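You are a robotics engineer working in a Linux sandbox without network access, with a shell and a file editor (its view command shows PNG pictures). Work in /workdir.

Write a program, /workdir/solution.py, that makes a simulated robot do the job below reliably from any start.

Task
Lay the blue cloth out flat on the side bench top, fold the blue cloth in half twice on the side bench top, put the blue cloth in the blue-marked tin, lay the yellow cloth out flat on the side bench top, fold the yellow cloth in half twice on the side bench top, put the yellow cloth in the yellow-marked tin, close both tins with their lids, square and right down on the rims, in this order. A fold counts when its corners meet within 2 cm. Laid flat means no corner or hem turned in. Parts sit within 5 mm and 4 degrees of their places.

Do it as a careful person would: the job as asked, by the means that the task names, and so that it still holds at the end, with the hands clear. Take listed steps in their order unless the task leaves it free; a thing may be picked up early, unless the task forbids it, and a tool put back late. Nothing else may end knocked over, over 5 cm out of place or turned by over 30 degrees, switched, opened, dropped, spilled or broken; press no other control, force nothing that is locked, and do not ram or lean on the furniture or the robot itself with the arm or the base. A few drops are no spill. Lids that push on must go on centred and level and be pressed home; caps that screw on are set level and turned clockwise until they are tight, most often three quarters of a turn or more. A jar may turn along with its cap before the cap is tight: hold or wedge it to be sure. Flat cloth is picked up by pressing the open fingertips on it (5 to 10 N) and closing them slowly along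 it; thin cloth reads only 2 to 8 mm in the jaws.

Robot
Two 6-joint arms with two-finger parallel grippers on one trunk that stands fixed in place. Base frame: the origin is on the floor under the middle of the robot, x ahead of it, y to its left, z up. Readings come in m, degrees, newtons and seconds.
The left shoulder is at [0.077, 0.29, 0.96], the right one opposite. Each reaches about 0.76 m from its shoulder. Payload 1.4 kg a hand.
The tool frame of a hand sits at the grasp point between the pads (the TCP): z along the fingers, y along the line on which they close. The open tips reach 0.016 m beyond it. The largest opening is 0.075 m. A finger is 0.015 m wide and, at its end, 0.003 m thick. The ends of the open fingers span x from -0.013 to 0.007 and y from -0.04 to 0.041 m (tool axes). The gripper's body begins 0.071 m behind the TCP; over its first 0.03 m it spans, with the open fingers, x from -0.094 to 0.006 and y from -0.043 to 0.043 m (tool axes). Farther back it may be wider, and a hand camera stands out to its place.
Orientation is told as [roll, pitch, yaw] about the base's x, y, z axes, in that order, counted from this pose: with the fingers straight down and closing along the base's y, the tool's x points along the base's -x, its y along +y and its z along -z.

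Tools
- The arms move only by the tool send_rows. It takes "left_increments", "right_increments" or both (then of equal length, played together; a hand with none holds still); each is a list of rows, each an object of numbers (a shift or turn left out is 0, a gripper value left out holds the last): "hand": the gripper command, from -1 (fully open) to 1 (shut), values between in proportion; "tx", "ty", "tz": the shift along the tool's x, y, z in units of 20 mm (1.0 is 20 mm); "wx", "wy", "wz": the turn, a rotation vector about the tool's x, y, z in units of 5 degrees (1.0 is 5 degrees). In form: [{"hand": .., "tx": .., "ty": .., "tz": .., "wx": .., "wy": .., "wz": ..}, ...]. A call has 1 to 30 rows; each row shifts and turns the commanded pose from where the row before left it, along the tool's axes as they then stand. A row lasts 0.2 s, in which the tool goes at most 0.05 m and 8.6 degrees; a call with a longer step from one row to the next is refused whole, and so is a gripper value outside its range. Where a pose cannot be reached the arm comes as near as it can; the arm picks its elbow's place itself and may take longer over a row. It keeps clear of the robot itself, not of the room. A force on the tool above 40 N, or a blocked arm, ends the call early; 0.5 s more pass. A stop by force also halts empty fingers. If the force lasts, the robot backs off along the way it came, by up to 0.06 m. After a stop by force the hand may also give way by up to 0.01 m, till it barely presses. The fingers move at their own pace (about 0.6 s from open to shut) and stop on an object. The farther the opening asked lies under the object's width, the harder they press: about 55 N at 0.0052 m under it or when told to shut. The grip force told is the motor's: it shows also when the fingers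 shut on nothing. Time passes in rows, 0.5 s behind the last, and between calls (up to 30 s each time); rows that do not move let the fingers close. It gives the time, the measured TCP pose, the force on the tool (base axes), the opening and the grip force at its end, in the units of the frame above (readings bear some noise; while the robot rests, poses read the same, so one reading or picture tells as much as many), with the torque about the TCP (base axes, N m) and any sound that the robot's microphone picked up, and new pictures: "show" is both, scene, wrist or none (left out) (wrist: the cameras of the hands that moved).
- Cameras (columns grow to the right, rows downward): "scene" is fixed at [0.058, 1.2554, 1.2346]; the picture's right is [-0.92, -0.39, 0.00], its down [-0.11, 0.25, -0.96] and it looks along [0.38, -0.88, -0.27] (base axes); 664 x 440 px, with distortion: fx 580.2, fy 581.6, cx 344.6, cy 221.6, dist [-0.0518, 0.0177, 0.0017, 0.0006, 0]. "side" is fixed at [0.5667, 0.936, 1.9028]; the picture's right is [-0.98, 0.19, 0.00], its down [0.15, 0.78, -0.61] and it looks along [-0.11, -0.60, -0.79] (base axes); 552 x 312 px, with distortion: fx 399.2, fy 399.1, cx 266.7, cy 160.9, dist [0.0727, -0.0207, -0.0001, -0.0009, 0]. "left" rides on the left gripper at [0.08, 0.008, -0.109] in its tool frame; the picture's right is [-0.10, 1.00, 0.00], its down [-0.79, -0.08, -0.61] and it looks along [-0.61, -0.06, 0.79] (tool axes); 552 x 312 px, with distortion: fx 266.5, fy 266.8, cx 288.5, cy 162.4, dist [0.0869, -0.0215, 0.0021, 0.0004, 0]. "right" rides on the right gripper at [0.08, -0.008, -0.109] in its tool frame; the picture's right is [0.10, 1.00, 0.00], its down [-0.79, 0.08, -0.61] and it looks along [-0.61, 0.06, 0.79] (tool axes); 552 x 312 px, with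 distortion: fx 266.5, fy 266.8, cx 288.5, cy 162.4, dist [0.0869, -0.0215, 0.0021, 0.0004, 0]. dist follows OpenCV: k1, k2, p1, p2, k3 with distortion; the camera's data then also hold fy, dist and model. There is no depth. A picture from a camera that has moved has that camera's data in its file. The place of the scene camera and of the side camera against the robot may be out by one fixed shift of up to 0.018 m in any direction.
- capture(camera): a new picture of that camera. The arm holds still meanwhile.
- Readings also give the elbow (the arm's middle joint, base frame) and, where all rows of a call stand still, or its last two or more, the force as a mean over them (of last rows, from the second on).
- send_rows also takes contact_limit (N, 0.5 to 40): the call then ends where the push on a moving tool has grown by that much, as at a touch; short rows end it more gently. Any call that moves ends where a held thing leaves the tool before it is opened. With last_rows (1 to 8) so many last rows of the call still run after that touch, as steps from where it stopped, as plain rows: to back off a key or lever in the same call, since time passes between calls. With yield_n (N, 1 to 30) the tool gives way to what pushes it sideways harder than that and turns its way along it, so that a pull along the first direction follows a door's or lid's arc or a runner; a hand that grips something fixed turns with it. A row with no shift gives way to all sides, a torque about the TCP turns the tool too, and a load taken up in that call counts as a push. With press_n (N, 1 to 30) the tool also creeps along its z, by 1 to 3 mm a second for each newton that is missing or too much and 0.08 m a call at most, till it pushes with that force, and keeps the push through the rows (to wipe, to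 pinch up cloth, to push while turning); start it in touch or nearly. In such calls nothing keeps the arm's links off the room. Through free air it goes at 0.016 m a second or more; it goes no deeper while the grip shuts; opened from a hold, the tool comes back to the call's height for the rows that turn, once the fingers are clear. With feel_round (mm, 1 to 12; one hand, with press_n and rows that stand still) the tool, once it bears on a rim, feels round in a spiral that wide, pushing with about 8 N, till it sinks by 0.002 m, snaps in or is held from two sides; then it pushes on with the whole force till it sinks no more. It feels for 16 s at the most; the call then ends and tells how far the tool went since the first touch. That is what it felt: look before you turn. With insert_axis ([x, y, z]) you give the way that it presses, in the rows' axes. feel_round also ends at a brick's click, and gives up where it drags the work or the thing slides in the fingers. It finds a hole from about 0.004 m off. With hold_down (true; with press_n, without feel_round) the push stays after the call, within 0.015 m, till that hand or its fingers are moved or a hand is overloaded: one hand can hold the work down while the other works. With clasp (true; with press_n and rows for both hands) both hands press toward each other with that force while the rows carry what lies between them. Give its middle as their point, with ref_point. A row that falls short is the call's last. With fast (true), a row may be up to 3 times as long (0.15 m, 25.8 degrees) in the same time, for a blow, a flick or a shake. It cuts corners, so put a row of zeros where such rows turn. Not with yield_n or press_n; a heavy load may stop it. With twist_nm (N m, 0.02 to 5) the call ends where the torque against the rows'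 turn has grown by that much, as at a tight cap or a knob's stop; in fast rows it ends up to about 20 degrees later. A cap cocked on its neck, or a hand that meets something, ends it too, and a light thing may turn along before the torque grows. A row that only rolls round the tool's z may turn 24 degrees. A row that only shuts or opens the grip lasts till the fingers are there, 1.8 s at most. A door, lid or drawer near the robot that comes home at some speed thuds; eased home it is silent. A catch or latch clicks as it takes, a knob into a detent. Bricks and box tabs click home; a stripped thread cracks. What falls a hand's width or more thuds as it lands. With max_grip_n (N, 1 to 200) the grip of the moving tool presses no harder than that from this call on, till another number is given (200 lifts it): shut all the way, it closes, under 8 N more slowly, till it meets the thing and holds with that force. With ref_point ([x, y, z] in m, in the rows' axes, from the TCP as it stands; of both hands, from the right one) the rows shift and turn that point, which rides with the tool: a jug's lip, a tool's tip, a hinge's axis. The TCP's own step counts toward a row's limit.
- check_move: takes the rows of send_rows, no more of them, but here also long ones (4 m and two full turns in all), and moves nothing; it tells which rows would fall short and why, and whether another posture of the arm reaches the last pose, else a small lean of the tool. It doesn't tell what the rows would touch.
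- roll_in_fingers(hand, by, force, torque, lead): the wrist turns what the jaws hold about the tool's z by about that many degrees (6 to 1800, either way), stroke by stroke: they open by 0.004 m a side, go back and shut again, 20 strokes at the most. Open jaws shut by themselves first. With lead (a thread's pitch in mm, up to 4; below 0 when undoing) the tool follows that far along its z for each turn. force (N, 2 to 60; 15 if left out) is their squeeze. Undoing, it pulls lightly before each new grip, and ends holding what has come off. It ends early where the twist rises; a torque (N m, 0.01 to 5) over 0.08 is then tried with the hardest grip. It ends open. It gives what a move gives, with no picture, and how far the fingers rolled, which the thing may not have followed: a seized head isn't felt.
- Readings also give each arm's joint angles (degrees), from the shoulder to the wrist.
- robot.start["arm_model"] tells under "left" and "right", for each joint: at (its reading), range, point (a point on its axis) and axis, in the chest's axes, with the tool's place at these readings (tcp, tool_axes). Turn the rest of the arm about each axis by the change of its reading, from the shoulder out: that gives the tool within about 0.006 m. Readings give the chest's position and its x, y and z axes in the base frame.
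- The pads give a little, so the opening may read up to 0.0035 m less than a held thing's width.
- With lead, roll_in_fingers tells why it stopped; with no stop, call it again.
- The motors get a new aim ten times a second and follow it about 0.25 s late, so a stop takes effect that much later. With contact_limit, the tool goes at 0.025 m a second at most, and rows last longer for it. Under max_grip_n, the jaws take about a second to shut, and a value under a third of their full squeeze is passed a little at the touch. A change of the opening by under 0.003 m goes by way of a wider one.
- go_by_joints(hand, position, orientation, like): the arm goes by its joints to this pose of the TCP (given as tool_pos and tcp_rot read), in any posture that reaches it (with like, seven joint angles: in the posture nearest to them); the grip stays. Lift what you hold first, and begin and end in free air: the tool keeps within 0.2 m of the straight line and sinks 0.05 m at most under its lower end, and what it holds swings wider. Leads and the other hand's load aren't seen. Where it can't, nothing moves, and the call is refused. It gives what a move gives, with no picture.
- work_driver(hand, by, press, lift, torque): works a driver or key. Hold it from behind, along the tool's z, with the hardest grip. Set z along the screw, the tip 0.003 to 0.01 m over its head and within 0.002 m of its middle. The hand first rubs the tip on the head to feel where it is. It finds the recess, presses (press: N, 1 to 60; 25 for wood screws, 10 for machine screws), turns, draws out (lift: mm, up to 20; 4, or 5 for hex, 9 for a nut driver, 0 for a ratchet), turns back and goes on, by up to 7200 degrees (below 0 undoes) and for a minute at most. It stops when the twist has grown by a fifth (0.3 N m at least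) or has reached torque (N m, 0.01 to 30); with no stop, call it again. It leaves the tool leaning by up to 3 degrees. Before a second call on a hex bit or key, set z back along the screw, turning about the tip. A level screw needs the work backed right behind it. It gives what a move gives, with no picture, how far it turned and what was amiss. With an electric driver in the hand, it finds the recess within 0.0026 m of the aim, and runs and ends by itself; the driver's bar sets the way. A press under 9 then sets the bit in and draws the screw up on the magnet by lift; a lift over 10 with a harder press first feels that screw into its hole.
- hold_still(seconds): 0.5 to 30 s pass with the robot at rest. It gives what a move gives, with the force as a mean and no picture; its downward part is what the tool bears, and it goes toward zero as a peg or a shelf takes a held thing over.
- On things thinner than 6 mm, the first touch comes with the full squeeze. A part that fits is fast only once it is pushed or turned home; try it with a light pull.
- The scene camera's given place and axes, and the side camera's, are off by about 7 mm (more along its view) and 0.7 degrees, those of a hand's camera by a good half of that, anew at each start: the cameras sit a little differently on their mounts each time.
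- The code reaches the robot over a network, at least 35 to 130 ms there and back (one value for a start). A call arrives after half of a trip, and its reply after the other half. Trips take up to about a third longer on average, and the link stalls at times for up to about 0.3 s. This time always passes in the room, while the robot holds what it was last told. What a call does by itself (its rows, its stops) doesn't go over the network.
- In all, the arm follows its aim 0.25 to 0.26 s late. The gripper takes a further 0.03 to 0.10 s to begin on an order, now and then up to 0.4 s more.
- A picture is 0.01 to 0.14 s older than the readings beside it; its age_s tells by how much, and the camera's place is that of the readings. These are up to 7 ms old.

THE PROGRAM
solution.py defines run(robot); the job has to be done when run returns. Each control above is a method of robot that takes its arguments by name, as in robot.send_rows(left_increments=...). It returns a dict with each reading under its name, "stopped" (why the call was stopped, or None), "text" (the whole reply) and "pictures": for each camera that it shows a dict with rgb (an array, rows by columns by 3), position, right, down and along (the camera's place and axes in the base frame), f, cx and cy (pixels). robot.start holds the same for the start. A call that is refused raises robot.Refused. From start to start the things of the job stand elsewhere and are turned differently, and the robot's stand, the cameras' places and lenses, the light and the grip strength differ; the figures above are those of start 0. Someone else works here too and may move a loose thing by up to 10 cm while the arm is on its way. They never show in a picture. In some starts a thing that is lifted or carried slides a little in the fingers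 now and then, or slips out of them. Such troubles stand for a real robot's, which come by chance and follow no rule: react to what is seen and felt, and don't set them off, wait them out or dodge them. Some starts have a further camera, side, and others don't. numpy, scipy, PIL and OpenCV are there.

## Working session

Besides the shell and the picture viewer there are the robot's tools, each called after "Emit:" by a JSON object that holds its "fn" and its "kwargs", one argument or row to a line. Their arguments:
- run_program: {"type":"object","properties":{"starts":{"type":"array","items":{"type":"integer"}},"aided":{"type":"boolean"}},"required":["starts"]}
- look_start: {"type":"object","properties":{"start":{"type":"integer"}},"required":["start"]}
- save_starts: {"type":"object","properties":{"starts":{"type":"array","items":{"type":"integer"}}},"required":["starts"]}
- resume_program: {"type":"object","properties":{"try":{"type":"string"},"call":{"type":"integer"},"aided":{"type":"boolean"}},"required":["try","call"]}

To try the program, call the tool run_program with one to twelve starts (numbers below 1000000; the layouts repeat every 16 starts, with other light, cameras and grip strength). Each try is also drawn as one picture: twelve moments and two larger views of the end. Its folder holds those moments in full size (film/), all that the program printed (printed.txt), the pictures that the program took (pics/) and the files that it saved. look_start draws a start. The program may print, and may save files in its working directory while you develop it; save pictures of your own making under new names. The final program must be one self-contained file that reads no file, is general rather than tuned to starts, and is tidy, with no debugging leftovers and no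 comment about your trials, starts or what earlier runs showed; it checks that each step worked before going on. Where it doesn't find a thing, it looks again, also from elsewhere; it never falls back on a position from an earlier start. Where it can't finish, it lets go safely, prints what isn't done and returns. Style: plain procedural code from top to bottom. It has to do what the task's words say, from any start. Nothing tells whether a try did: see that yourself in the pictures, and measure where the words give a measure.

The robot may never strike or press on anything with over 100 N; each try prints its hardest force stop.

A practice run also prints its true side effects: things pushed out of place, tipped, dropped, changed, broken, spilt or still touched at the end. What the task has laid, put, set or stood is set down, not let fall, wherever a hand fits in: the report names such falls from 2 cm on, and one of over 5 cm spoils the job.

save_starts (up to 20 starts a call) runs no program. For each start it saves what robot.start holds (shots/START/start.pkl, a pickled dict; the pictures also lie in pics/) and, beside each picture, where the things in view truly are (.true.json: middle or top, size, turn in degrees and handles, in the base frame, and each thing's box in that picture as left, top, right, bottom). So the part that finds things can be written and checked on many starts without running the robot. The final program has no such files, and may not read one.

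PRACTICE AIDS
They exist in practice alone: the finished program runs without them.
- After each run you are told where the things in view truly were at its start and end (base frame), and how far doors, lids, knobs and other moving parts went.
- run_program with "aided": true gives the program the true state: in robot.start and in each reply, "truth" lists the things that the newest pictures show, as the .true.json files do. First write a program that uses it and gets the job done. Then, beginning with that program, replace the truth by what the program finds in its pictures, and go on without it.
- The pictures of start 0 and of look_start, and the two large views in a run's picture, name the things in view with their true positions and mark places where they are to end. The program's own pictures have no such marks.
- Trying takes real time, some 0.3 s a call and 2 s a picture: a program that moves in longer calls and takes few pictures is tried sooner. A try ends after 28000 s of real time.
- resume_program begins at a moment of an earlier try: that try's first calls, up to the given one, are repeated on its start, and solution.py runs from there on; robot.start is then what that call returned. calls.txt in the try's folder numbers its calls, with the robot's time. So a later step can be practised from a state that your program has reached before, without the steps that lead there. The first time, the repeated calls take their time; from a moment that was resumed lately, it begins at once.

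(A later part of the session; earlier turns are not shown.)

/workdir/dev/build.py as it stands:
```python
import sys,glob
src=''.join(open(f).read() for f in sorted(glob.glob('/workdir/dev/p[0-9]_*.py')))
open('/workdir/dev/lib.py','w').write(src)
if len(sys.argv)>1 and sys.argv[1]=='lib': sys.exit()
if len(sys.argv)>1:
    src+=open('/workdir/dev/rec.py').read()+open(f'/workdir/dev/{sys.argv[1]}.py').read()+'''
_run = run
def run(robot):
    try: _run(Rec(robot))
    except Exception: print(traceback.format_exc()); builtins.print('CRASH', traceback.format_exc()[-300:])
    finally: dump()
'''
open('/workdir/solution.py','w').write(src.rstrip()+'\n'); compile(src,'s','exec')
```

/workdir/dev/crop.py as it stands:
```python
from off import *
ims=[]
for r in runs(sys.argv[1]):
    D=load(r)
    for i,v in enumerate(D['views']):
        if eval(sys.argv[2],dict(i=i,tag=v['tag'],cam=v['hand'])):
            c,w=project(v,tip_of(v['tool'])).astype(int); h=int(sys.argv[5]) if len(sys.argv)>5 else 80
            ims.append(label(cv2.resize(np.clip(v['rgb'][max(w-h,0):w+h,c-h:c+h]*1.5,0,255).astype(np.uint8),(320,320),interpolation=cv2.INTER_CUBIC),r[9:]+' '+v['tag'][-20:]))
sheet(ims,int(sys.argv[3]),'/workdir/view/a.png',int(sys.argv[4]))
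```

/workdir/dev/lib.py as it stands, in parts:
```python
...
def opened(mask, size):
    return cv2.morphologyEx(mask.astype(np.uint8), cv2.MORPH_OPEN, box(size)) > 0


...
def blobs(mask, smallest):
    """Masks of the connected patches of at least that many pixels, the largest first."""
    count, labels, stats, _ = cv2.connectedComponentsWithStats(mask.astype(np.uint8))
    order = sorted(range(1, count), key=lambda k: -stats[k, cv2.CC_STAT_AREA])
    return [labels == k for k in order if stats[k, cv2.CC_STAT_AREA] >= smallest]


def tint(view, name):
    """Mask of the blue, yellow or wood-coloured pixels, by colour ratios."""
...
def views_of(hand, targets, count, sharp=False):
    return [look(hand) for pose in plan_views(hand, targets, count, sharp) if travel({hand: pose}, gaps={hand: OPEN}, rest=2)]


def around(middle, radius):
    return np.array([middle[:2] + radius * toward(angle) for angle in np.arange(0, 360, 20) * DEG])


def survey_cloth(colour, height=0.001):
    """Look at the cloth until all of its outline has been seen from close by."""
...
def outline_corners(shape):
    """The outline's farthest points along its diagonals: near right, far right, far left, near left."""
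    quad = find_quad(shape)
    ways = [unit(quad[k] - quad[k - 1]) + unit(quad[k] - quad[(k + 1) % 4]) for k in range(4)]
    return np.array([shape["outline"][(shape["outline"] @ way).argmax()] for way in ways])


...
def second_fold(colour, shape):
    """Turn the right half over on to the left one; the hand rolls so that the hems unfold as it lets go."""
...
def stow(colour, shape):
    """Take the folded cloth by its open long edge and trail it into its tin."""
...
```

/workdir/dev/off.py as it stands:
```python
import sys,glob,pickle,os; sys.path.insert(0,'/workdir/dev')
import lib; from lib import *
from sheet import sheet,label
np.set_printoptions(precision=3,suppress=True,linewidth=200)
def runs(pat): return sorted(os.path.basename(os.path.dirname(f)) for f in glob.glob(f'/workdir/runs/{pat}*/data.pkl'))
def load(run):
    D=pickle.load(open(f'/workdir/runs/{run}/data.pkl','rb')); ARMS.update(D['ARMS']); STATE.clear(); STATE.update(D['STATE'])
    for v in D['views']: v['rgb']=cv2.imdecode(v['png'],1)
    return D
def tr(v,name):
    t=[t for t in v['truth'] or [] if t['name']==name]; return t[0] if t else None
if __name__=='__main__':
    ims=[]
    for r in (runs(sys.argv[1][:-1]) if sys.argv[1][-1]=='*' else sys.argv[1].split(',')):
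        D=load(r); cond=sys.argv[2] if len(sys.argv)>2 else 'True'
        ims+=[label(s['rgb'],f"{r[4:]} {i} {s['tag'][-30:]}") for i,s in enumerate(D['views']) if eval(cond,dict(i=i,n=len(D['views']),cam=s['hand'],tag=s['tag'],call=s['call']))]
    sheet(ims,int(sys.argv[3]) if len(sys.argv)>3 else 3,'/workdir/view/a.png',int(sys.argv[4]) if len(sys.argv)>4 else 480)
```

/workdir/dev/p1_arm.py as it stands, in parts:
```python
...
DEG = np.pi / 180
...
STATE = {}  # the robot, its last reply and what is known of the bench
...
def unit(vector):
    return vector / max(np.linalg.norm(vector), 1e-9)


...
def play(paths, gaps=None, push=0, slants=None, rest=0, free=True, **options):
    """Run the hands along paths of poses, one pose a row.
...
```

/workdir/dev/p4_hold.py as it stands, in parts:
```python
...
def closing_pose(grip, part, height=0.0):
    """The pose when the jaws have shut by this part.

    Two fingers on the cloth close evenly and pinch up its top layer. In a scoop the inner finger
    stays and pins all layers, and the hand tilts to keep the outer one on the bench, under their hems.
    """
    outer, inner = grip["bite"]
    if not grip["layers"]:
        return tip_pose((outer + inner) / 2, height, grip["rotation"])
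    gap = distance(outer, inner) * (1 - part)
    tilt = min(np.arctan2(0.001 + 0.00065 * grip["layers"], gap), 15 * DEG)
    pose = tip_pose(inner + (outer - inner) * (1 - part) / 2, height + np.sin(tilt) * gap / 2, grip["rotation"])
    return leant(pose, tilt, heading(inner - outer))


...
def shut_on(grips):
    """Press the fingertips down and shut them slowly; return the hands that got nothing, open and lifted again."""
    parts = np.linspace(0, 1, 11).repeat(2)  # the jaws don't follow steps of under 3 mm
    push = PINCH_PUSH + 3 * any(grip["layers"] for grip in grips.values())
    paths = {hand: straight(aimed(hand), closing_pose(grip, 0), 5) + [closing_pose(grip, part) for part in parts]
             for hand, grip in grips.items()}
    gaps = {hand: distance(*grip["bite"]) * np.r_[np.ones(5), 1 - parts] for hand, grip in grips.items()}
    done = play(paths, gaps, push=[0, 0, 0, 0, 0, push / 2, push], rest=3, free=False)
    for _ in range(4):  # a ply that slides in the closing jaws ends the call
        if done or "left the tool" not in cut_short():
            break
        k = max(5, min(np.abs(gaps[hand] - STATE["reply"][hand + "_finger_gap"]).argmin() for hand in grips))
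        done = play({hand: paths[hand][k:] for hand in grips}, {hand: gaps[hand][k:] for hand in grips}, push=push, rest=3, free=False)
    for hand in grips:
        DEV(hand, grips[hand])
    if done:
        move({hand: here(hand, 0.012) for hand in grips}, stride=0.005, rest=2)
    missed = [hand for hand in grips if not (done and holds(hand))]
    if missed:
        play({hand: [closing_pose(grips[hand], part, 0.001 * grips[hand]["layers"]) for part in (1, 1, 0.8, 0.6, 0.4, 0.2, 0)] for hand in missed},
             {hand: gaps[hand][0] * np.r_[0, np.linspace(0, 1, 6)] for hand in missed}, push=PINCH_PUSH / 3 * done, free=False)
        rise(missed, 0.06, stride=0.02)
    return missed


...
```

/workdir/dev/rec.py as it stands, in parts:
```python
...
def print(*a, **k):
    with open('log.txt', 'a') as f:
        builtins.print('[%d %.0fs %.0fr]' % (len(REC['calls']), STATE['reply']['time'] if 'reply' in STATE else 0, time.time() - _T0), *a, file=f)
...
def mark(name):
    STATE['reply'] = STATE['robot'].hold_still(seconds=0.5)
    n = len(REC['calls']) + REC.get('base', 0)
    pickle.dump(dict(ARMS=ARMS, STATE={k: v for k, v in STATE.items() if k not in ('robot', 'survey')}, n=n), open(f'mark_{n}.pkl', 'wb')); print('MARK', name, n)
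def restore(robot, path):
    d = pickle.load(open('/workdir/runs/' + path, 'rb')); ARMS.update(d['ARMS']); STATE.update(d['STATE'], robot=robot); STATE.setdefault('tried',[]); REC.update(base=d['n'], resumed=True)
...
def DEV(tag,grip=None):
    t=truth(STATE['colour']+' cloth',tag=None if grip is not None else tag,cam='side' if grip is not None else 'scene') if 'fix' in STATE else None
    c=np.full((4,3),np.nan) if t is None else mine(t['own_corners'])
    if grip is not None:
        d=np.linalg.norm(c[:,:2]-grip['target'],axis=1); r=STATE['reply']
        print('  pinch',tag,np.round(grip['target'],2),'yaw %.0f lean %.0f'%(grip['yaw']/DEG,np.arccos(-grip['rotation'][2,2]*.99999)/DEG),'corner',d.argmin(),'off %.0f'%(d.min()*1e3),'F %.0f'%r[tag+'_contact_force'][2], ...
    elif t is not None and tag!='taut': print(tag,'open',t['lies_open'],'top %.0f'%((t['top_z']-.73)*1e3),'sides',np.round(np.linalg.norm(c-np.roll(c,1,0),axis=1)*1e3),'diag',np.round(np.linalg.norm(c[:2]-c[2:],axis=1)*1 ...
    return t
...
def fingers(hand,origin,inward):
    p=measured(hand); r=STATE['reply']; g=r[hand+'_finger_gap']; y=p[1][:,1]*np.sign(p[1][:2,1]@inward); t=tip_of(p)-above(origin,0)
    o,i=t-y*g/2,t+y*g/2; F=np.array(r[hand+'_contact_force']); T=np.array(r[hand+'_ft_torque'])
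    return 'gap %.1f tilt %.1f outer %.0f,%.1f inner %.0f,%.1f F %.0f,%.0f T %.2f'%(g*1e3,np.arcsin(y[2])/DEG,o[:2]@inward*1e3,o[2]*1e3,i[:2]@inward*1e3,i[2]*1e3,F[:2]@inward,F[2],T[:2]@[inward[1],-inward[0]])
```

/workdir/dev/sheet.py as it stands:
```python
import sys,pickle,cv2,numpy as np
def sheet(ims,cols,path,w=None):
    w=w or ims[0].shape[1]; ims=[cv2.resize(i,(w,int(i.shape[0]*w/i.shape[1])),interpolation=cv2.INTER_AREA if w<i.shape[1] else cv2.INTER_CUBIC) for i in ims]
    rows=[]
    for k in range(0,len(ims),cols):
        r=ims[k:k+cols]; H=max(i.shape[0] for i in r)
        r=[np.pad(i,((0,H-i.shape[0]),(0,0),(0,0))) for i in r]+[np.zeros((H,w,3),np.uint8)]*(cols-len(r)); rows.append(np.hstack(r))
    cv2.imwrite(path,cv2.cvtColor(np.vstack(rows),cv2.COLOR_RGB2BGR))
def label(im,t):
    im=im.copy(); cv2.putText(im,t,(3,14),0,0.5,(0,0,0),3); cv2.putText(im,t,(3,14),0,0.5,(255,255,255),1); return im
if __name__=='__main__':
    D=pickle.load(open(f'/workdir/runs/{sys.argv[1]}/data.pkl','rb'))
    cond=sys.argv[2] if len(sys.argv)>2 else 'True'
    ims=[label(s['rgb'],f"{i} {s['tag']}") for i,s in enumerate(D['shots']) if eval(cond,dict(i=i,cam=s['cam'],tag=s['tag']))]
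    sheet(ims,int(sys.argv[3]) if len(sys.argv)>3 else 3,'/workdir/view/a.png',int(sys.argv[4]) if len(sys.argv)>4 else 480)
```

Emit:
{"fn": "resume_program", "kwargs": {
  "try": "036_start2",
  "call": 241,
  "aided": true
}}

```text
start 2: the program ran to its end; ended at 438 s after 20 calls; force stops 0; side effects: blue polisher is still touched; picture: runs/040_start2/film.png
truly, at the start (base frame, m): blue cloth middle [0.307, 0.226, 0.745], its own corners [[0.269, 0.335, 0.731], [0.321, 0.257, 0.731], [0.359, 0.08, 0.731], [0.24, 0.247, 0.733]], 42% lying open; side bench top top [0.484, -0.04, 0.73], turned -90.0 degrees; blue-marked tin top [0.354, -0.22, 0.733], turned -90.0 degrees; yellow cloth middle [0.537, 0.342, 0.744], its own corners [[0.426, 0.349, 0.731], [0.479, 0.336, 0.731], [0.64, 0.364, 0.731], [0.564, 0.425, 0.731]], 31% lying open; yellow-marked tin top [0.536, -0.22, 0.733], turned -90.0 degrees; square tin lid middle [0.396, -0.425, 0.747], turned -178.0 degrees; square tin lid middle [0.645, -0.42, 0.747], turned 7.0 degrees; strapped tin pair middle [0.445, -0.22, 0.75], turned -90.0 degrees
truly, at the end (base frame, m): blue cloth middle [0.4, 0.109, 0.739], its own corners [[0.337, 0.227, 0.731], [0.357, -0.007, 0.74], [0.358, -0.001, 0.777], [0.354, 0.217, 0.732]], 47% lying open; side bench top top [0.484, -0.04, 0.73], turned -90.0 degrees; blue-marked tin top [0.354, -0.22, 0.733], turned -90.0 degrees; yellow cloth middle [0.537, 0.342, 0.744], its own corners [[0.426, 0.349, 0.731], [0.479, 0.336, 0.731], [0.64, 0.364, 0.731], [0.564, 0.425, 0.731]], 31% lying open; yellow-marked tin top [0.536, -0.22, 0.733], turned -90.0 degrees; square tin lid middle [0.396, -0.425, 0.747], turned -178.0 degrees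; square tin lid middle [0.645, -0.42, 0.747], turned 7.0 degrees; strapped tin pair middle [0.445, -0.22, 0.75], turned -90.0 degrees
```

Emit:
{"fn": "resume_program", "kwargs": {
  "try": "036_start2",
  "call": 241,
  "aided": true
}}

```text
start 2: the program ran to its end; ended at 440 s after 20 calls; force stops 0; side effects: blue polisher is still touched; picture: runs/041_start2/film.png
truly, at the start (base frame, m): blue cloth middle [0.307, 0.226, 0.745], its own corners [[0.269, 0.335, 0.731], [0.321, 0.257, 0.731], [0.359, 0.08, 0.731], [0.24, 0.247, 0.733]], 42% lying open; side bench top top [0.484, -0.04, 0.73], turned -90.0 degrees; blue-marked tin top [0.354, -0.22, 0.733], turned -90.0 degrees; yellow cloth middle [0.537, 0.342, 0.744], its own corners [[0.426, 0.349, 0.731], [0.479, 0.336, 0.731], [0.64, 0.364, 0.731], [0.564, 0.425, 0.731]], 31% lying open; yellow-marked tin top [0.536, -0.22, 0.733], turned -90.0 degrees; square tin lid middle [0.396, -0.425, 0.747], turned -178.0 degrees; square tin lid middle [0.645, -0.42, 0.747], turned 7.0 degrees; strapped tin pair middle [0.445, -0.22, 0.75], turned -90.0 degrees
truly, at the end (base frame, m): blue cloth middle [0.398, 0.101, 0.746], its own corners [[0.338, 0.219, 0.731], [0.369, -0.003, 0.774], [0.369, 0.021, 0.812], [0.352, 0.204, 0.732]], 43% lying open; side bench top top [0.484, -0.04, 0.73], turned -90.0 degrees; blue-marked tin top [0.354, -0.22, 0.733], turned -90.0 degrees; yellow cloth middle [0.537, 0.342, 0.744], its own corners [[0.426, 0.349, 0.731], [0.479, 0.336, 0.731], [0.64, 0.364, 0.731], [0.564, 0.425, 0.731]], 31% lying open; yellow-marked tin top [0.536, -0.22, 0.733], turned -90.0 degrees; square tin lid middle [0.396, -0.425, 0.747], turned -178.0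 degrees; square tin lid middle [0.645, -0.42, 0.747], turned 7.0 degrees; strapped tin pair middle [0.445, -0.22, 0.75], turned -90.0 degrees
```

Emit:
{"fn": "resume_program", "kwargs": {
  "try": "036_start2",
  "call": 241,
  "aided": true
}}

```text
start 2: the program ran to its end; ended at 439 s after 20 calls; force stops 0; side effects: blue polisher is still touched; picture: runs/042_start2/film.png
truly, at the start (base frame, m): blue cloth middle [0.307, 0.226, 0.745], its own corners [[0.269, 0.335, 0.731], [0.321, 0.257, 0.731], [0.359, 0.08, 0.731], [0.24, 0.247, 0.733]], 42% lying open; side bench top top [0.484, -0.04, 0.73], turned -90.0 degrees; blue-marked tin top [0.354, -0.22, 0.733], turned -90.0 degrees; yellow cloth middle [0.537, 0.342, 0.744], its own corners [[0.426, 0.349, 0.731], [0.479, 0.336, 0.731], [0.64, 0.364, 0.731], [0.564, 0.425, 0.731]], 31% lying open; yellow-marked tin top [0.536, -0.22, 0.733], turned -90.0 degrees; square tin lid middle [0.396, -0.425, 0.747], turned -178.0 degrees; square tin lid middle [0.645, -0.42, 0.747], turned 7.0 degrees; strapped tin pair middle [0.445, -0.22, 0.75], turned -90.0 degrees
truly, at the end (base frame, m): blue cloth middle [0.4, 0.1, 0.743], its own corners [[0.338, 0.217, 0.731], [0.359, 0.016, 0.795], [0.355, 0.007, 0.783], [0.354, 0.206, 0.732]], 44% lying open; side bench top top [0.484, -0.04, 0.73], turned -90.0 degrees; blue-marked tin top [0.354, -0.22, 0.733], turned -90.0 degrees; yellow cloth middle [0.537, 0.342, 0.744], its own corners [[0.426, 0.349, 0.731], [0.479, 0.336, 0.731], [0.64, 0.364, 0.731], [0.564, 0.425, 0.731]], 31% lying open; yellow-marked tin top [0.536, -0.22, 0.733], turned -90.0 degrees; square tin lid middle [0.396, -0.425, 0.747], turned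 -178.0 degrees; square tin lid middle [0.645, -0.42, 0.747], turned 7.0 degrees; strapped tin pair middle [0.445, -0.22, 0.75], turned -90.0 degrees
```

```bash
cd /workdir; for R in $(ls runs|tail -3); do dev/L $R . 220; done; python3 dev/crop.py '04[0-2]' "tag=='s'" 6 280 75
```

```text
== 040_start2
[0] VARIANT tilt=2,push=2,side=4
[6] gap 42.9 tilt 5.0 outer -13,-0.1 inner 29,3.6 F 2,3 T -0.11
[7] gap 34.3 tilt 5.5 outer -6,-0.3 inner 29,3.1 F -6,5 T -0.15
[9] gap 25.7 tilt 8.5 outer 13,0.0 inner 38,3.8 F 1,3 T -0.12
[11] gap 19.8 tilt 12.6 outer 25,0.3 inner 45,4.6 F 2,6 T -0.34
[13] gap 12.5 tilt 19.0 outer 40,0.8 inner 51,4.9 F 2,4 T -0.14
[15] gap 1.6 tilt 20.3 outer 53,2.5 inner 54,3.1 F -4,2 T 0.05
[20] lifted top 60 [[327, 230, 1], [348, -4, 10], [349, 2, 47], [344, 220, 2]] 0.47 [[393, 23, 50, 0.0016]]
== 041_start2
[0] VARIANT tilt=-1.5,push=9,side=2
[6] gap 42.9 tilt 1.9 outer -11,-1.4 inner 32,0.1 F -1,12 T 0.06
[7] gap 34.3 tilt 2.4 outer -3,-1.6 inner 31,-0.2 F -3,10 T 0.10
[9] gap 24.2 tilt 3.9 outer 8,-1.5 inner 32,0.2 F -1,9 T -0.15
[11] gap 16.9 tilt 6.1 outer 14,-1.3 inner 31,0.5 F 1,10 T -0.13
[13] gap 7.5 tilt 14.1 outer 24,-1.0 inner 32,0.8 F -0,10 T -0.04
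[15] gap 2.1 tilt 14.6 outer 27,-0.9 inner 29,-0.3 F -4,9 T 0.02
[20] lifted top 85 [[328, 222, 1], [360, 0, 44], [360, 24, 82], [342, 207, 2]] 0.43 [[391, 20, 49, 0.0021]]
== 042_start2
[0] VARIANT tilt=0,push=9,side=6
[6] gap 42.9 tilt 3.8 outer -8,-1.5 inner 35,1.4 F 0,12 T -0.22
[7] gap 34.3 tilt 3.6 outer -3,-2.0 inner 31,0.1 F -6,10 T -0.24
[9] gap 26.0 tilt 4.7 outer 4,-1.9 inner 30,0.3 F -4,10 T -0.22
[11] gap 16.9 tilt 9.2 outer 19,-1.4 inner 36,1.3 F -3,13 T -0.21
[13] gap 9.1 tilt 17.0 outer 31,-0.7 inner 39,2.0 F -2,10 T -0.08
[15] gap 1.8 tilt 17.6 outer 40,-0.7 inner 42,-0.1 F -7,8 T 0.00
[20] lifted top 68 [[328, 220, 1], [350, 19, 65], [346, 10, 53], [344, 209, 2]] 0.44 [[393, 22, 51, 0.0018]]
```

View /workdir/view/a.png

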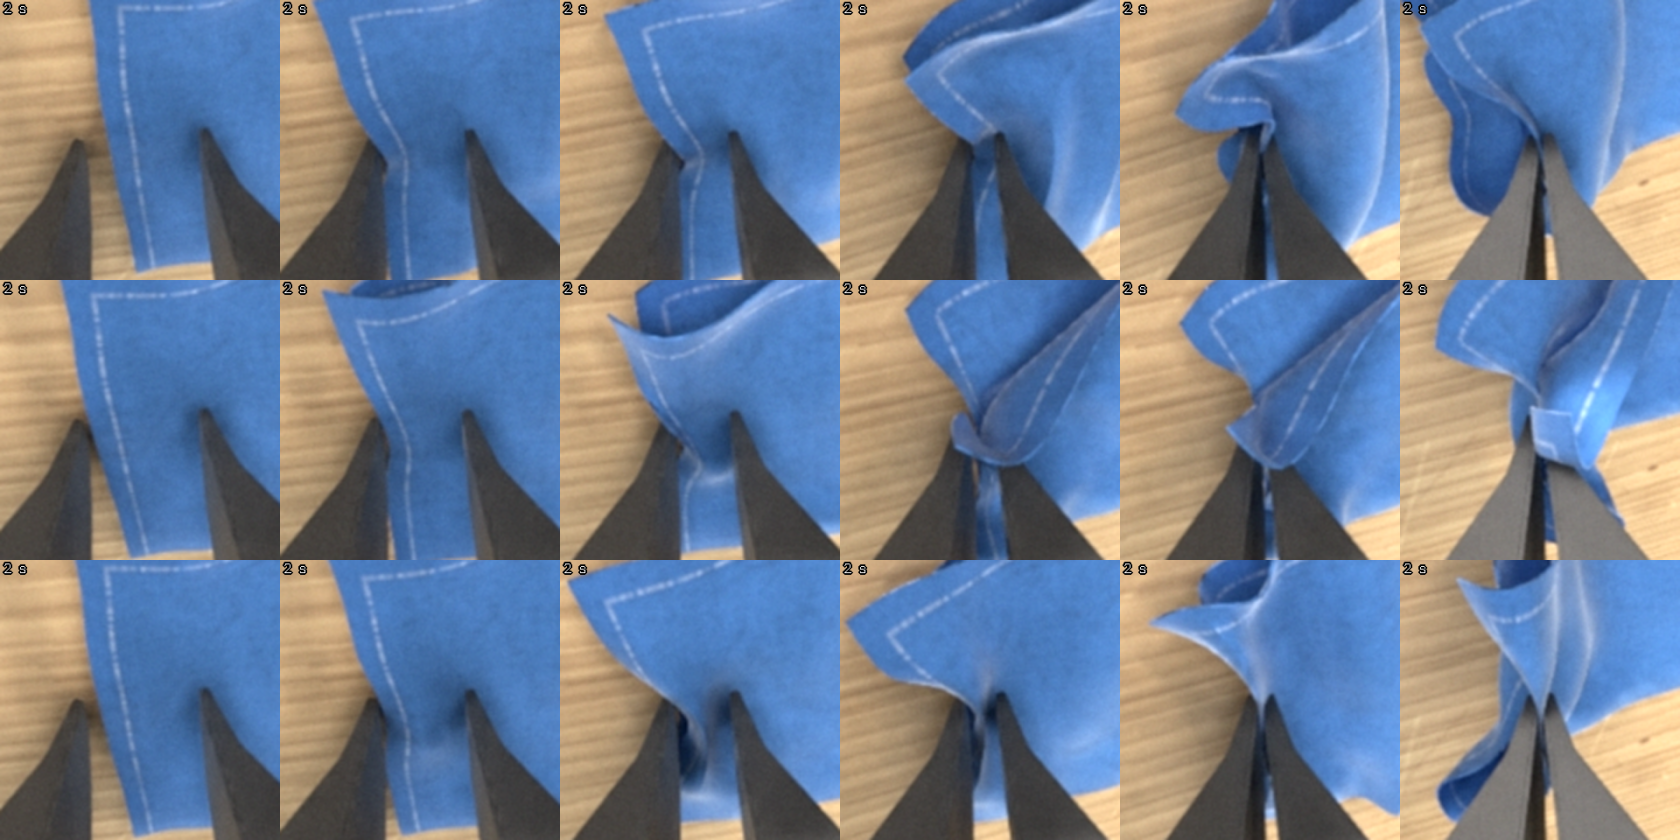

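```bash
cd /workdir
printf 'tilt=-3,push=9,side=1.5\ntilt=-4.5,push=9,side=1.5\ntilt=-3,push=12,side=2,top=6\n' > dev/queue.txt; python3 dev/build.py x_sc
```

```text
(no output)
```

Emit:
{"fn": "resume_program", "kwargs": {
  "try": "036_start2",
  "call": 241,
  "aided": true
}}

```text
start 2: the program ran to its end; ended at 439 s after 20 calls; force stops 0; side effects: blue polisher is still touched; picture: runs/043_start2/film.png
truly, at the start (base frame, m): blue cloth middle [0.307, 0.226, 0.745], its own corners [[0.269, 0.335, 0.731], [0.321, 0.257, 0.731], [0.359, 0.08, 0.731], [0.24, 0.247, 0.733]], 42% lying open; side bench top top [0.484, -0.04, 0.73], turned -90.0 degrees; blue-marked tin top [0.354, -0.22, 0.733], turned -90.0 degrees; yellow cloth middle [0.537, 0.342, 0.744], its own corners [[0.426, 0.349, 0.731], [0.479, 0.336, 0.731], [0.64, 0.364, 0.731], [0.564, 0.425, 0.731]], 31% lying open; yellow-marked tin top [0.536, -0.22, 0.733], turned -90.0 degrees; square tin lid middle [0.396, -0.425, 0.747], turned -178.0 degrees; square tin lid middle [0.645, -0.42, 0.747], turned 7.0 degrees; strapped tin pair middle [0.445, -0.22, 0.75], turned -90.0 degrees
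truly, at the end (base frame, m): blue cloth middle [0.399, 0.099, 0.746], its own corners [[0.339, 0.216, 0.731], [0.361, 0.005, 0.777], [0.364, 0.021, 0.807], [0.355, 0.204, 0.732]], 43% lying open; side bench top top [0.484, -0.04, 0.73], turned -90.0 degrees; blue-marked tin top [0.354, -0.22, 0.733], turned -90.0 degrees; yellow cloth middle [0.537, 0.342, 0.744], its own corners [[0.426, 0.349, 0.731], [0.479, 0.336, 0.731], [0.64, 0.364, 0.731], [0.564, 0.425, 0.731]], 31% lying open; yellow-marked tin top [0.536, -0.22, 0.733], turned -90.0 degrees; square tin lid middle [0.396, -0.425, 0.747], turned -178.0 degrees; square tin lid middle [0.645, -0.42, 0.747], turned 7.0 degrees; strapped tin pair middle [0.445, -0.22, 0.75], turned -90.0 degrees
```

Emit:
{"fn": "resume_program", "kwargs": {
  "try": "036_start2",
  "call": 241,
  "aided": true
}}

```text
start 2: the program ran to its end; ended at 438 s after 20 calls; force stops 0; side effects: blue polisher is still touched; picture: runs/044_start2/film.png
truly, at the start (base frame, m): blue cloth middle [0.307, 0.226, 0.745], its own corners [[0.269, 0.335, 0.731], [0.321, 0.257, 0.731], [0.359, 0.08, 0.731], [0.24, 0.247, 0.733]], 42% lying open; side bench top top [0.484, -0.04, 0.73], turned -90.0 degrees; blue-marked tin top [0.354, -0.22, 0.733], turned -90.0 degrees; yellow cloth middle [0.537, 0.342, 0.744], its own corners [[0.426, 0.349, 0.731], [0.479, 0.336, 0.731], [0.64, 0.364, 0.731], [0.564, 0.425, 0.731]], 31% lying open; yellow-marked tin top [0.536, -0.22, 0.733], turned -90.0 degrees; square tin lid middle [0.396, -0.425, 0.747], turned -178.0 degrees; square tin lid middle [0.645, -0.42, 0.747], turned 7.0 degrees; strapped tin pair middle [0.445, -0.22, 0.75], turned -90.0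 degrees
truly, at the end (base frame, m): blue cloth middle [0.4, 0.099, 0.748], its own corners [[0.338, 0.216, 0.731], [0.363, 0.001, 0.786], [0.359, -0.004, 0.783], [0.355, 0.204, 0.732]], 44% lying open; side bench top top [0.484, -0.04, 0.73], turned -90.0 degrees; blue-marked tin top [0.354, -0.22, 0.733], turned -90.0 degrees; yellow cloth middle [0.537, 0.342, 0.744], its own corners [[0.426, 0.349, 0.731], [0.479, 0.336, 0.731], [0.64, 0.364, 0.731], [0.564, 0.425, 0.731]], 31% lying open; yellow-marked tin top [0.536, -0.22, 0.733], turned -90.0 degrees; square tin lid middle [0.396, -0.425, 0.747], turned -178.0 degrees; square tin lid middle [0.645, -0.42, 0.747], turned 7.0 degrees; strapped tin pair middle [0.445, -0.22, 0.75], turned -90.0 degrees
```

Emit:
{"fn": "resume_program", "kwargs": {
  "try": "036_start2",
  "call": 241,
  "aided": true
}}

```text
start 2: the program ran to its end; ended at 438 s after 20 calls; force stops 0; side effects: blue polisher is still touched; picture: runs/045_start2/film.png
truly, at the start (base frame, m): blue cloth middle [0.307, 0.226, 0.745], its own corners [[0.269, 0.335, 0.731], [0.321, 0.257, 0.731], [0.359, 0.08, 0.731], [0.24, 0.247, 0.733]], 42% lying open; side bench top top [0.484, -0.04, 0.73], turned -90.0 degrees; blue-marked tin top [0.354, -0.22, 0.733], turned -90.0 degrees; yellow cloth middle [0.537, 0.342, 0.744], its own corners [[0.426, 0.349, 0.731], [0.479, 0.336, 0.731], [0.64, 0.364, 0.731], [0.564, 0.425, 0.731]], 31% lying open; yellow-marked tin top [0.536, -0.22, 0.733], turned -90.0 degrees; square tin lid middle [0.396, -0.425, 0.747], turned -178.0 degrees; square tin lid middle [0.645, -0.42, 0.747], turned 7.0 degrees; strapped tin pair middle [0.445, -0.22, 0.75], turned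 -90.0 degrees
truly, at the end (base frame, m): blue cloth middle [0.398, 0.099, 0.745], its own corners [[0.339, 0.217, 0.731], [0.359, 0.012, 0.777], [0.367, 0.026, 0.811], [0.355, 0.205, 0.732]], 43% lying open; side bench top top [0.484, -0.04, 0.73], turned -90.0 degrees; blue-marked tin top [0.354, -0.22, 0.733], turned -90.0 degrees; yellow cloth middle [0.537, 0.342, 0.744], its own corners [[0.426, 0.349, 0.731], [0.479, 0.336, 0.731], [0.64, 0.364, 0.731], [0.564, 0.425, 0.731]], 31% lying open; yellow-marked tin top [0.536, -0.22, 0.733], turned -90.0 degrees; square tin lid middle [0.396, -0.425, 0.747], turned -178.0 degrees; square tin lid middle [0.645, -0.42, 0.747], turned 7.0 degrees; strapped tin pair middle [0.445, -0.22, 0.75], turned -90.0 degrees
```

```bash
cd /workdir; for R in $(ls runs|tail -3); do dev/L $R . 220; done; python3 dev/crop.py '04[3-5]' "tag=='s'" 6 200 75
```

```text
== 043_start2
[0] VARIANT tilt=-3,push=9,side=1.5
[6] gap 42.9 tilt 1.0 outer -10,-1.0 inner 33,-0.2 F -2,15 T 0.42
[7] gap 34.6 tilt 1.6 outer -1,-1.3 inner 34,-0.4 F -3,10 T 0.18
[9] gap 29.1 tilt 3.5 outer 10,-1.4 inner 39,0.4 F 1,10 T -0.33
[11] gap 15.9 tilt 5.5 outer 17,-1.3 inner 33,0.2 F 3,11 T -0.05
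[13] gap 7.3 tilt 11.5 outer 21,-1.0 inner 28,0.5 F 1,9 T -0.10
[15] gap 2.1 tilt 14.2 outer 25,-0.8 inner 27,-0.3 F -5,8 T 0.04
[20] lifted top 85 [[329, 219, 1], [352, 8, 47], [355, 23, 77], [345, 207, 2]] 0.43 [[390, 20, 51, 0.0021]]
== 044_start2
[0] VARIANT tilt=-4.5,push=9,side=1.5
[6] gap 42.9 tilt -0.3 outer -9,0.2 inner 34,-0.1 F -3,9 T 0.24
[7] gap 34.6 tilt 0.1 outer -1,-0.2 inner 33,-0.2 F -3,8 T 0.10
[9] gap 24.2 tilt 1.9 outer 12,-0.8 inner 37,-0.0 F 1,7 T 0.04
[11] gap 15.3 tilt 4.9 outer 21,-1.2 inner 36,0.1 F 2,11 T -0.08
[13] gap 7.3 tilt 11.2 outer 25,-0.9 inner 32,0.5 F 1,9 T -0.03
[15] gap 2.1 tilt 14.8 outer 27,-0.9 inner 29,-0.3 F -4,7 T 0.03
[20] lifted top 69 [[328, 219, 1], [354, 4, 56], [350, -1, 53], [345, 207, 2]] 0.44 [[390, 18, 52, 0.0021]]
== 045_start2
[0] VARIANT tilt=-3,push=12,side=2,top=6
[6] gap 42.9 tilt 1.2 outer -10,-1.5 inner 33,-0.6 F -3,17 T 0.46
[7] gap 34.6 tilt 2.0 outer -1,-1.8 inner 34,-0.6 F -4,12 T 0.21
[9] gap 25.5 tilt 2.9 outer 7,-1.8 inner 33,-0.5 F -1,12 T -0.05
[11] move cut short: stopped in row 4 (left hand): the held thing left the tool
[11] gap 19.5 tilt 5.0 outer 14,-0.3 inner 33,1.4 F 1,4 T -0.18
[13] gap 8.1 tilt 5.2 outer 22,-1.6 inner 30,-0.9 F -4,12 T 0.04
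[15] gap 2.1 tilt 5.1 outer 28,-1.0 inner 30,-0.8 F -4,12 T 0.07
[20] lifted top 87 [[329, 220, 1], [350, 15, 47], [358, 29, 81], [345, 208, 2]] 0.43 [[391, 22, 51, 0.0021]]
```

View /workdir/view/a.png

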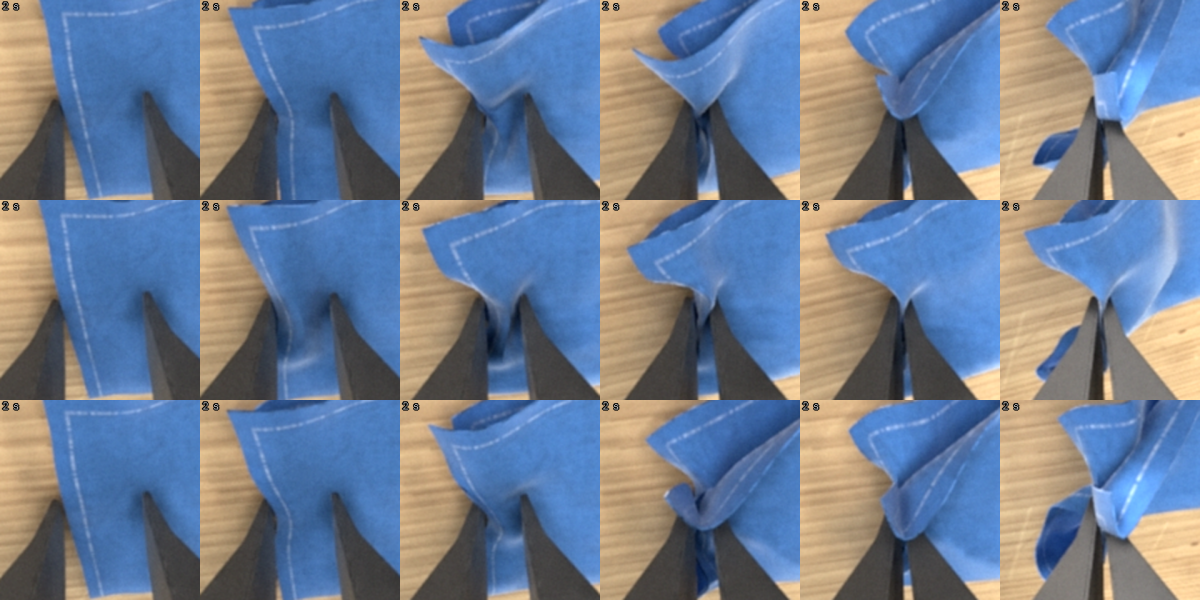

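```bash
cd /workdir
python3 - <<'E'
s=open('dev/p4_hold.py').read()
s=s.replace('''tilt = min(np.arctan2(0.001 + 0.00065 * grip["layers"], gap), 15 * DEG)''','''tilt = min(np.arctan2(0.001 + 0.00065 * grip["layers"], gap) - 2.7 * DEG, 10 * DEG)''')
s=s.replace('''    done = play(paths, gaps, push=[0, 0, 0, 0, 0, push / 2, push], rest=3, free=False)''','''    slants = {hand: 0.2 * unit(grip["bite"][1] - grip["bite"][0]) for hand, grip in grips.items() if grip["layers"]}
    done = play(paths, gaps, [0, 0, 0, 0, 0, push / 2, push], slants, rest=3, free=False)''')
s=s.replace('''{hand: gaps[hand][k:] for hand in grips}, push=push, rest=3, free=False)''','''{hand: gaps[hand][k:] for hand in grips}, push, slants, rest=3, free=False)''')
open('dev/p4_hold.py','w').write(s)
s=open('dev/rec.py').read()
s=s.replace(""",'F %.0f'%r[tag+'_contact_force'][2],'gap %.1f'%(r[tag+'_finger_gap']*1e3))""",""",fingers(tag,grip['bite'][1] if grip['layers'] else np.mean(grip['bite'],0),unit(grip['bite'][1]-grip['bite'][0])))""")
open('dev/rec.py','w').write(s)
E
cat > dev/x_fold.py <<'E'

def run(robot):
    restore(robot,'036_start2/mark_241.pkl'); colour='blue'; shape=STATE['shape']
    if not second_fold(colour,shape): return
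    STATE['shape']=shape=survey_cloth(colour); print(np.round(outline_corners(shape)*1e3).tolist()); mark('fold2')
    print(stow(colour,shape)); views_of('right',around(STATE['tins'][colour],0.08),2)
E
python3 dev/build.py x_fold
```

```text
(no output)
```

Emit:
{"fn": "resume_program", "kwargs": {
  "try": "036_start2",
  "call": 241,
  "aided": true
}}

```text
start 2: the program ran to its end; ended at 533 s after 74 calls; force stops 0; side effects: none; picture: runs/046_start2/film.png
truly, at the start (base frame, m): blue cloth middle [0.307, 0.226, 0.745], its own corners [[0.269, 0.335, 0.731], [0.321, 0.257, 0.731], [0.359, 0.08, 0.731], [0.24, 0.247, 0.733]], 42% lying open; side bench top top [0.484, -0.04, 0.73], turned -90.0 degrees; blue-marked tin top [0.354, -0.22, 0.733], turned -90.0 degrees; yellow cloth middle [0.537, 0.342, 0.744], its own corners [[0.426, 0.349, 0.731], [0.479, 0.336, 0.731], [0.64, 0.364, 0.731], [0.564, 0.425, 0.731]], 31% lying open; yellow-marked tin top [0.536, -0.22, 0.733], turned -90.0 degrees; square tin lid middle [0.396, -0.425, 0.747], turned -178.0 degrees; square tin lid middle [0.645, -0.42, 0.747], turned 7.0 degrees; strapped tin pair middle [0.445, -0.22, 0.75], turned -90.0 degrees
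truly, at the end (base frame, m): blue cloth middle [0.336, -0.219, 0.746], its own corners [[0.381, -0.203, 0.738], [0.399, -0.176, 0.748], [0.406, -0.179, 0.735], [0.384, -0.183, 0.735]], 25% lying open; side bench top top [0.484, -0.04, 0.73], turned -90.0 degrees; blue-marked tin top [0.354, -0.22, 0.733], turned -90.0 degrees; yellow cloth middle [0.537, 0.342, 0.744], its own corners [[0.426, 0.349, 0.731], [0.479, 0.336, 0.731], [0.64, 0.364, 0.731], [0.564, 0.425, 0.731]], 31% lying open; yellow-marked tin top [0.536, -0.22, 0.733], turned -90.0 degrees; square tin lid middle [0.396, -0.425, 0.747], turned -178.0 degrees; square tin lid middle [0.645, -0.42, 0.747], turned 7.0 degrees; strapped tin pair middle [0.445, -0.22, 0.75], turned -90.0 degrees
```

```bash
cd /workdir; R=$(ls runs|tail -1); dev/L $R . 220; python3 dev/off.py $R "cam!='scene' or tag in ('hang',)" 4 400
```

```text
== 046_start2
[7] pinch left [ 0.39 -0.03] yaw 1 lean 6 corner 2 off 38 gap 2.3 tilt 9.7 outer -4,-1.0 inner -2,-0.6 F -5,8 T 0.00
[10] left behind: cloth 0.00 bare 1.00 gap 2.3
[11] lifted top 85 [[329, 216, 1], [354, 4, 59], [355, 24, 79], [347, 205, 2]] 0.41 [[389, 20, 50, 0.0023]]
[13] over top 41 [[330, 218, 1], [351, 197, 36], [356, 224, 22], [346, 208, 2]] 0.23 [[385, 196, 14, 0.0021]]
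[16] fold2 top 37 [[329, 218, 1], [350, 219, 37], [341, 231, 11], [346, 207, 2]] 0.26 []
[26] [[334.0, 105.0], [453.0, 107.0], [442.0, 230.0], [349.0, 230.0]]
[37] pinch right [0.34 0.17] yaw 83 lean 24 corner 0 off 31 gap 2.9 tilt 9.5 outer -4,-1.2 inner -1,-0.8 F -3,9 T 0.01
[40] left behind: cloth 0.00 bare 1.00 gap 2.9
[41] lifted top 84 [[369, 196, 38], [390, 210, 84], [362, 223, 59], [373, 199, 53]] 0.19 [[382, 166, 49, 0.0029]]
[52] move cut short: stopped in row 23 (right hand): the held thing left the tool
[54] pinch right [0.34 0.17] yaw 83 lean 24 corner 3 off 32 gap 3.9 tilt 9.8 outer -8,-1.6 inner -4,-1.0 F -4,11 T 0.03
[57] left behind: cloth 0.02 bare 0.97 gap 3.6
[58] lifted top 79 [[394, 199, 37], [389, 211, 75], [368, 215, 50], [377, 195, 48]] 0.2 [[389, 163, 47, 0.0036]]
[61] hang top 210 [[367, -256, 144], [390, -256, 177], [395, -242, 148], [370, -244, 154]] 0.11 [[339, -254, 169, 0.0036]]
[64] in top 48 [[372, -201, 4], [391, -191, 24], [393, -175, 5], [370, -177, 5]] 0.22 [[339, -191, 15, 0.0036]]
[69] stowed top 39 [[373, -200, 8], [391, -173, 18], [398, -176, 5], [376, -180, 5]] 0.25 []
[69] True
```

View /workdir/view/a.png

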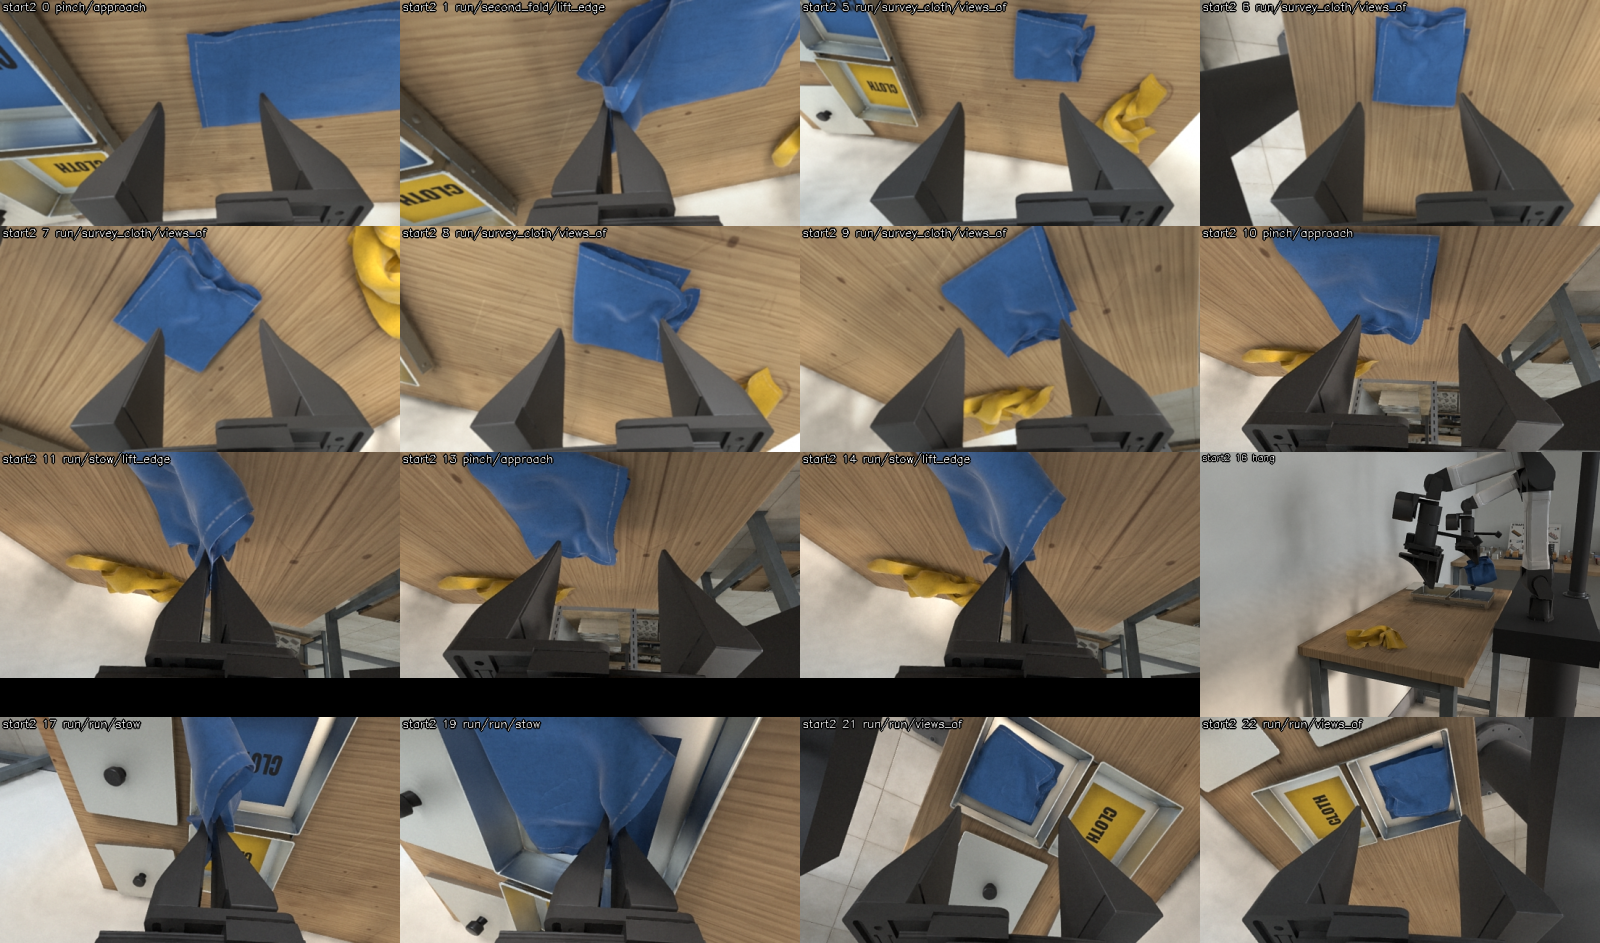

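```bash
cd /workdir
cat > dev/zoom.py <<'E'
from off import *
ims=[]
for r in (runs(sys.argv[1][:-1]) if sys.argv[1][-1]=='*' else sys.argv[1].split(',')):
    D=load(r)
    for i,v in enumerate(D['views']):
        if eval(sys.argv[2],dict(i=i,tag=v['tag'],cam=v['hand'],n=len(D['views']),call=v['call'])):
            col=v.get('colour') or STATE.get('colour','blue'); b=blobs(opened(tint(v,col),3),50)
            if not b: continue
            rr,cc=np.nonzero(b[0]); h=max(np.ptp(rr),np.ptp(cc))//2+15; a,c=(rr.min()+rr.max())//2,(cc.min()+cc.max())//2
            im=np.pad(v['rgb'],((h,h),(h,h),(0,0)))[a:a+2*h,c:c+2*h].astype(float); im=im*200/np.percentile(v['rgb'][b[0]].max(1),80)
            ims.append(label(cv2.resize(np.clip(im,0,255).astype(np.uint8),(400,400),interpolation=cv2.INTER_CUBIC),f"{r[:3]} {r[9:]} {i} "+v['tag'][-14:]))
sheet(ims,int(sys.argv[3]),'/workdir/view/a.png',int(sys.argv[4]))
E
python3 dev/zoom.py 046_start2 "i in (1,2,3,4,5,6,7,8)" 4 400
```

```text
(no output)
```

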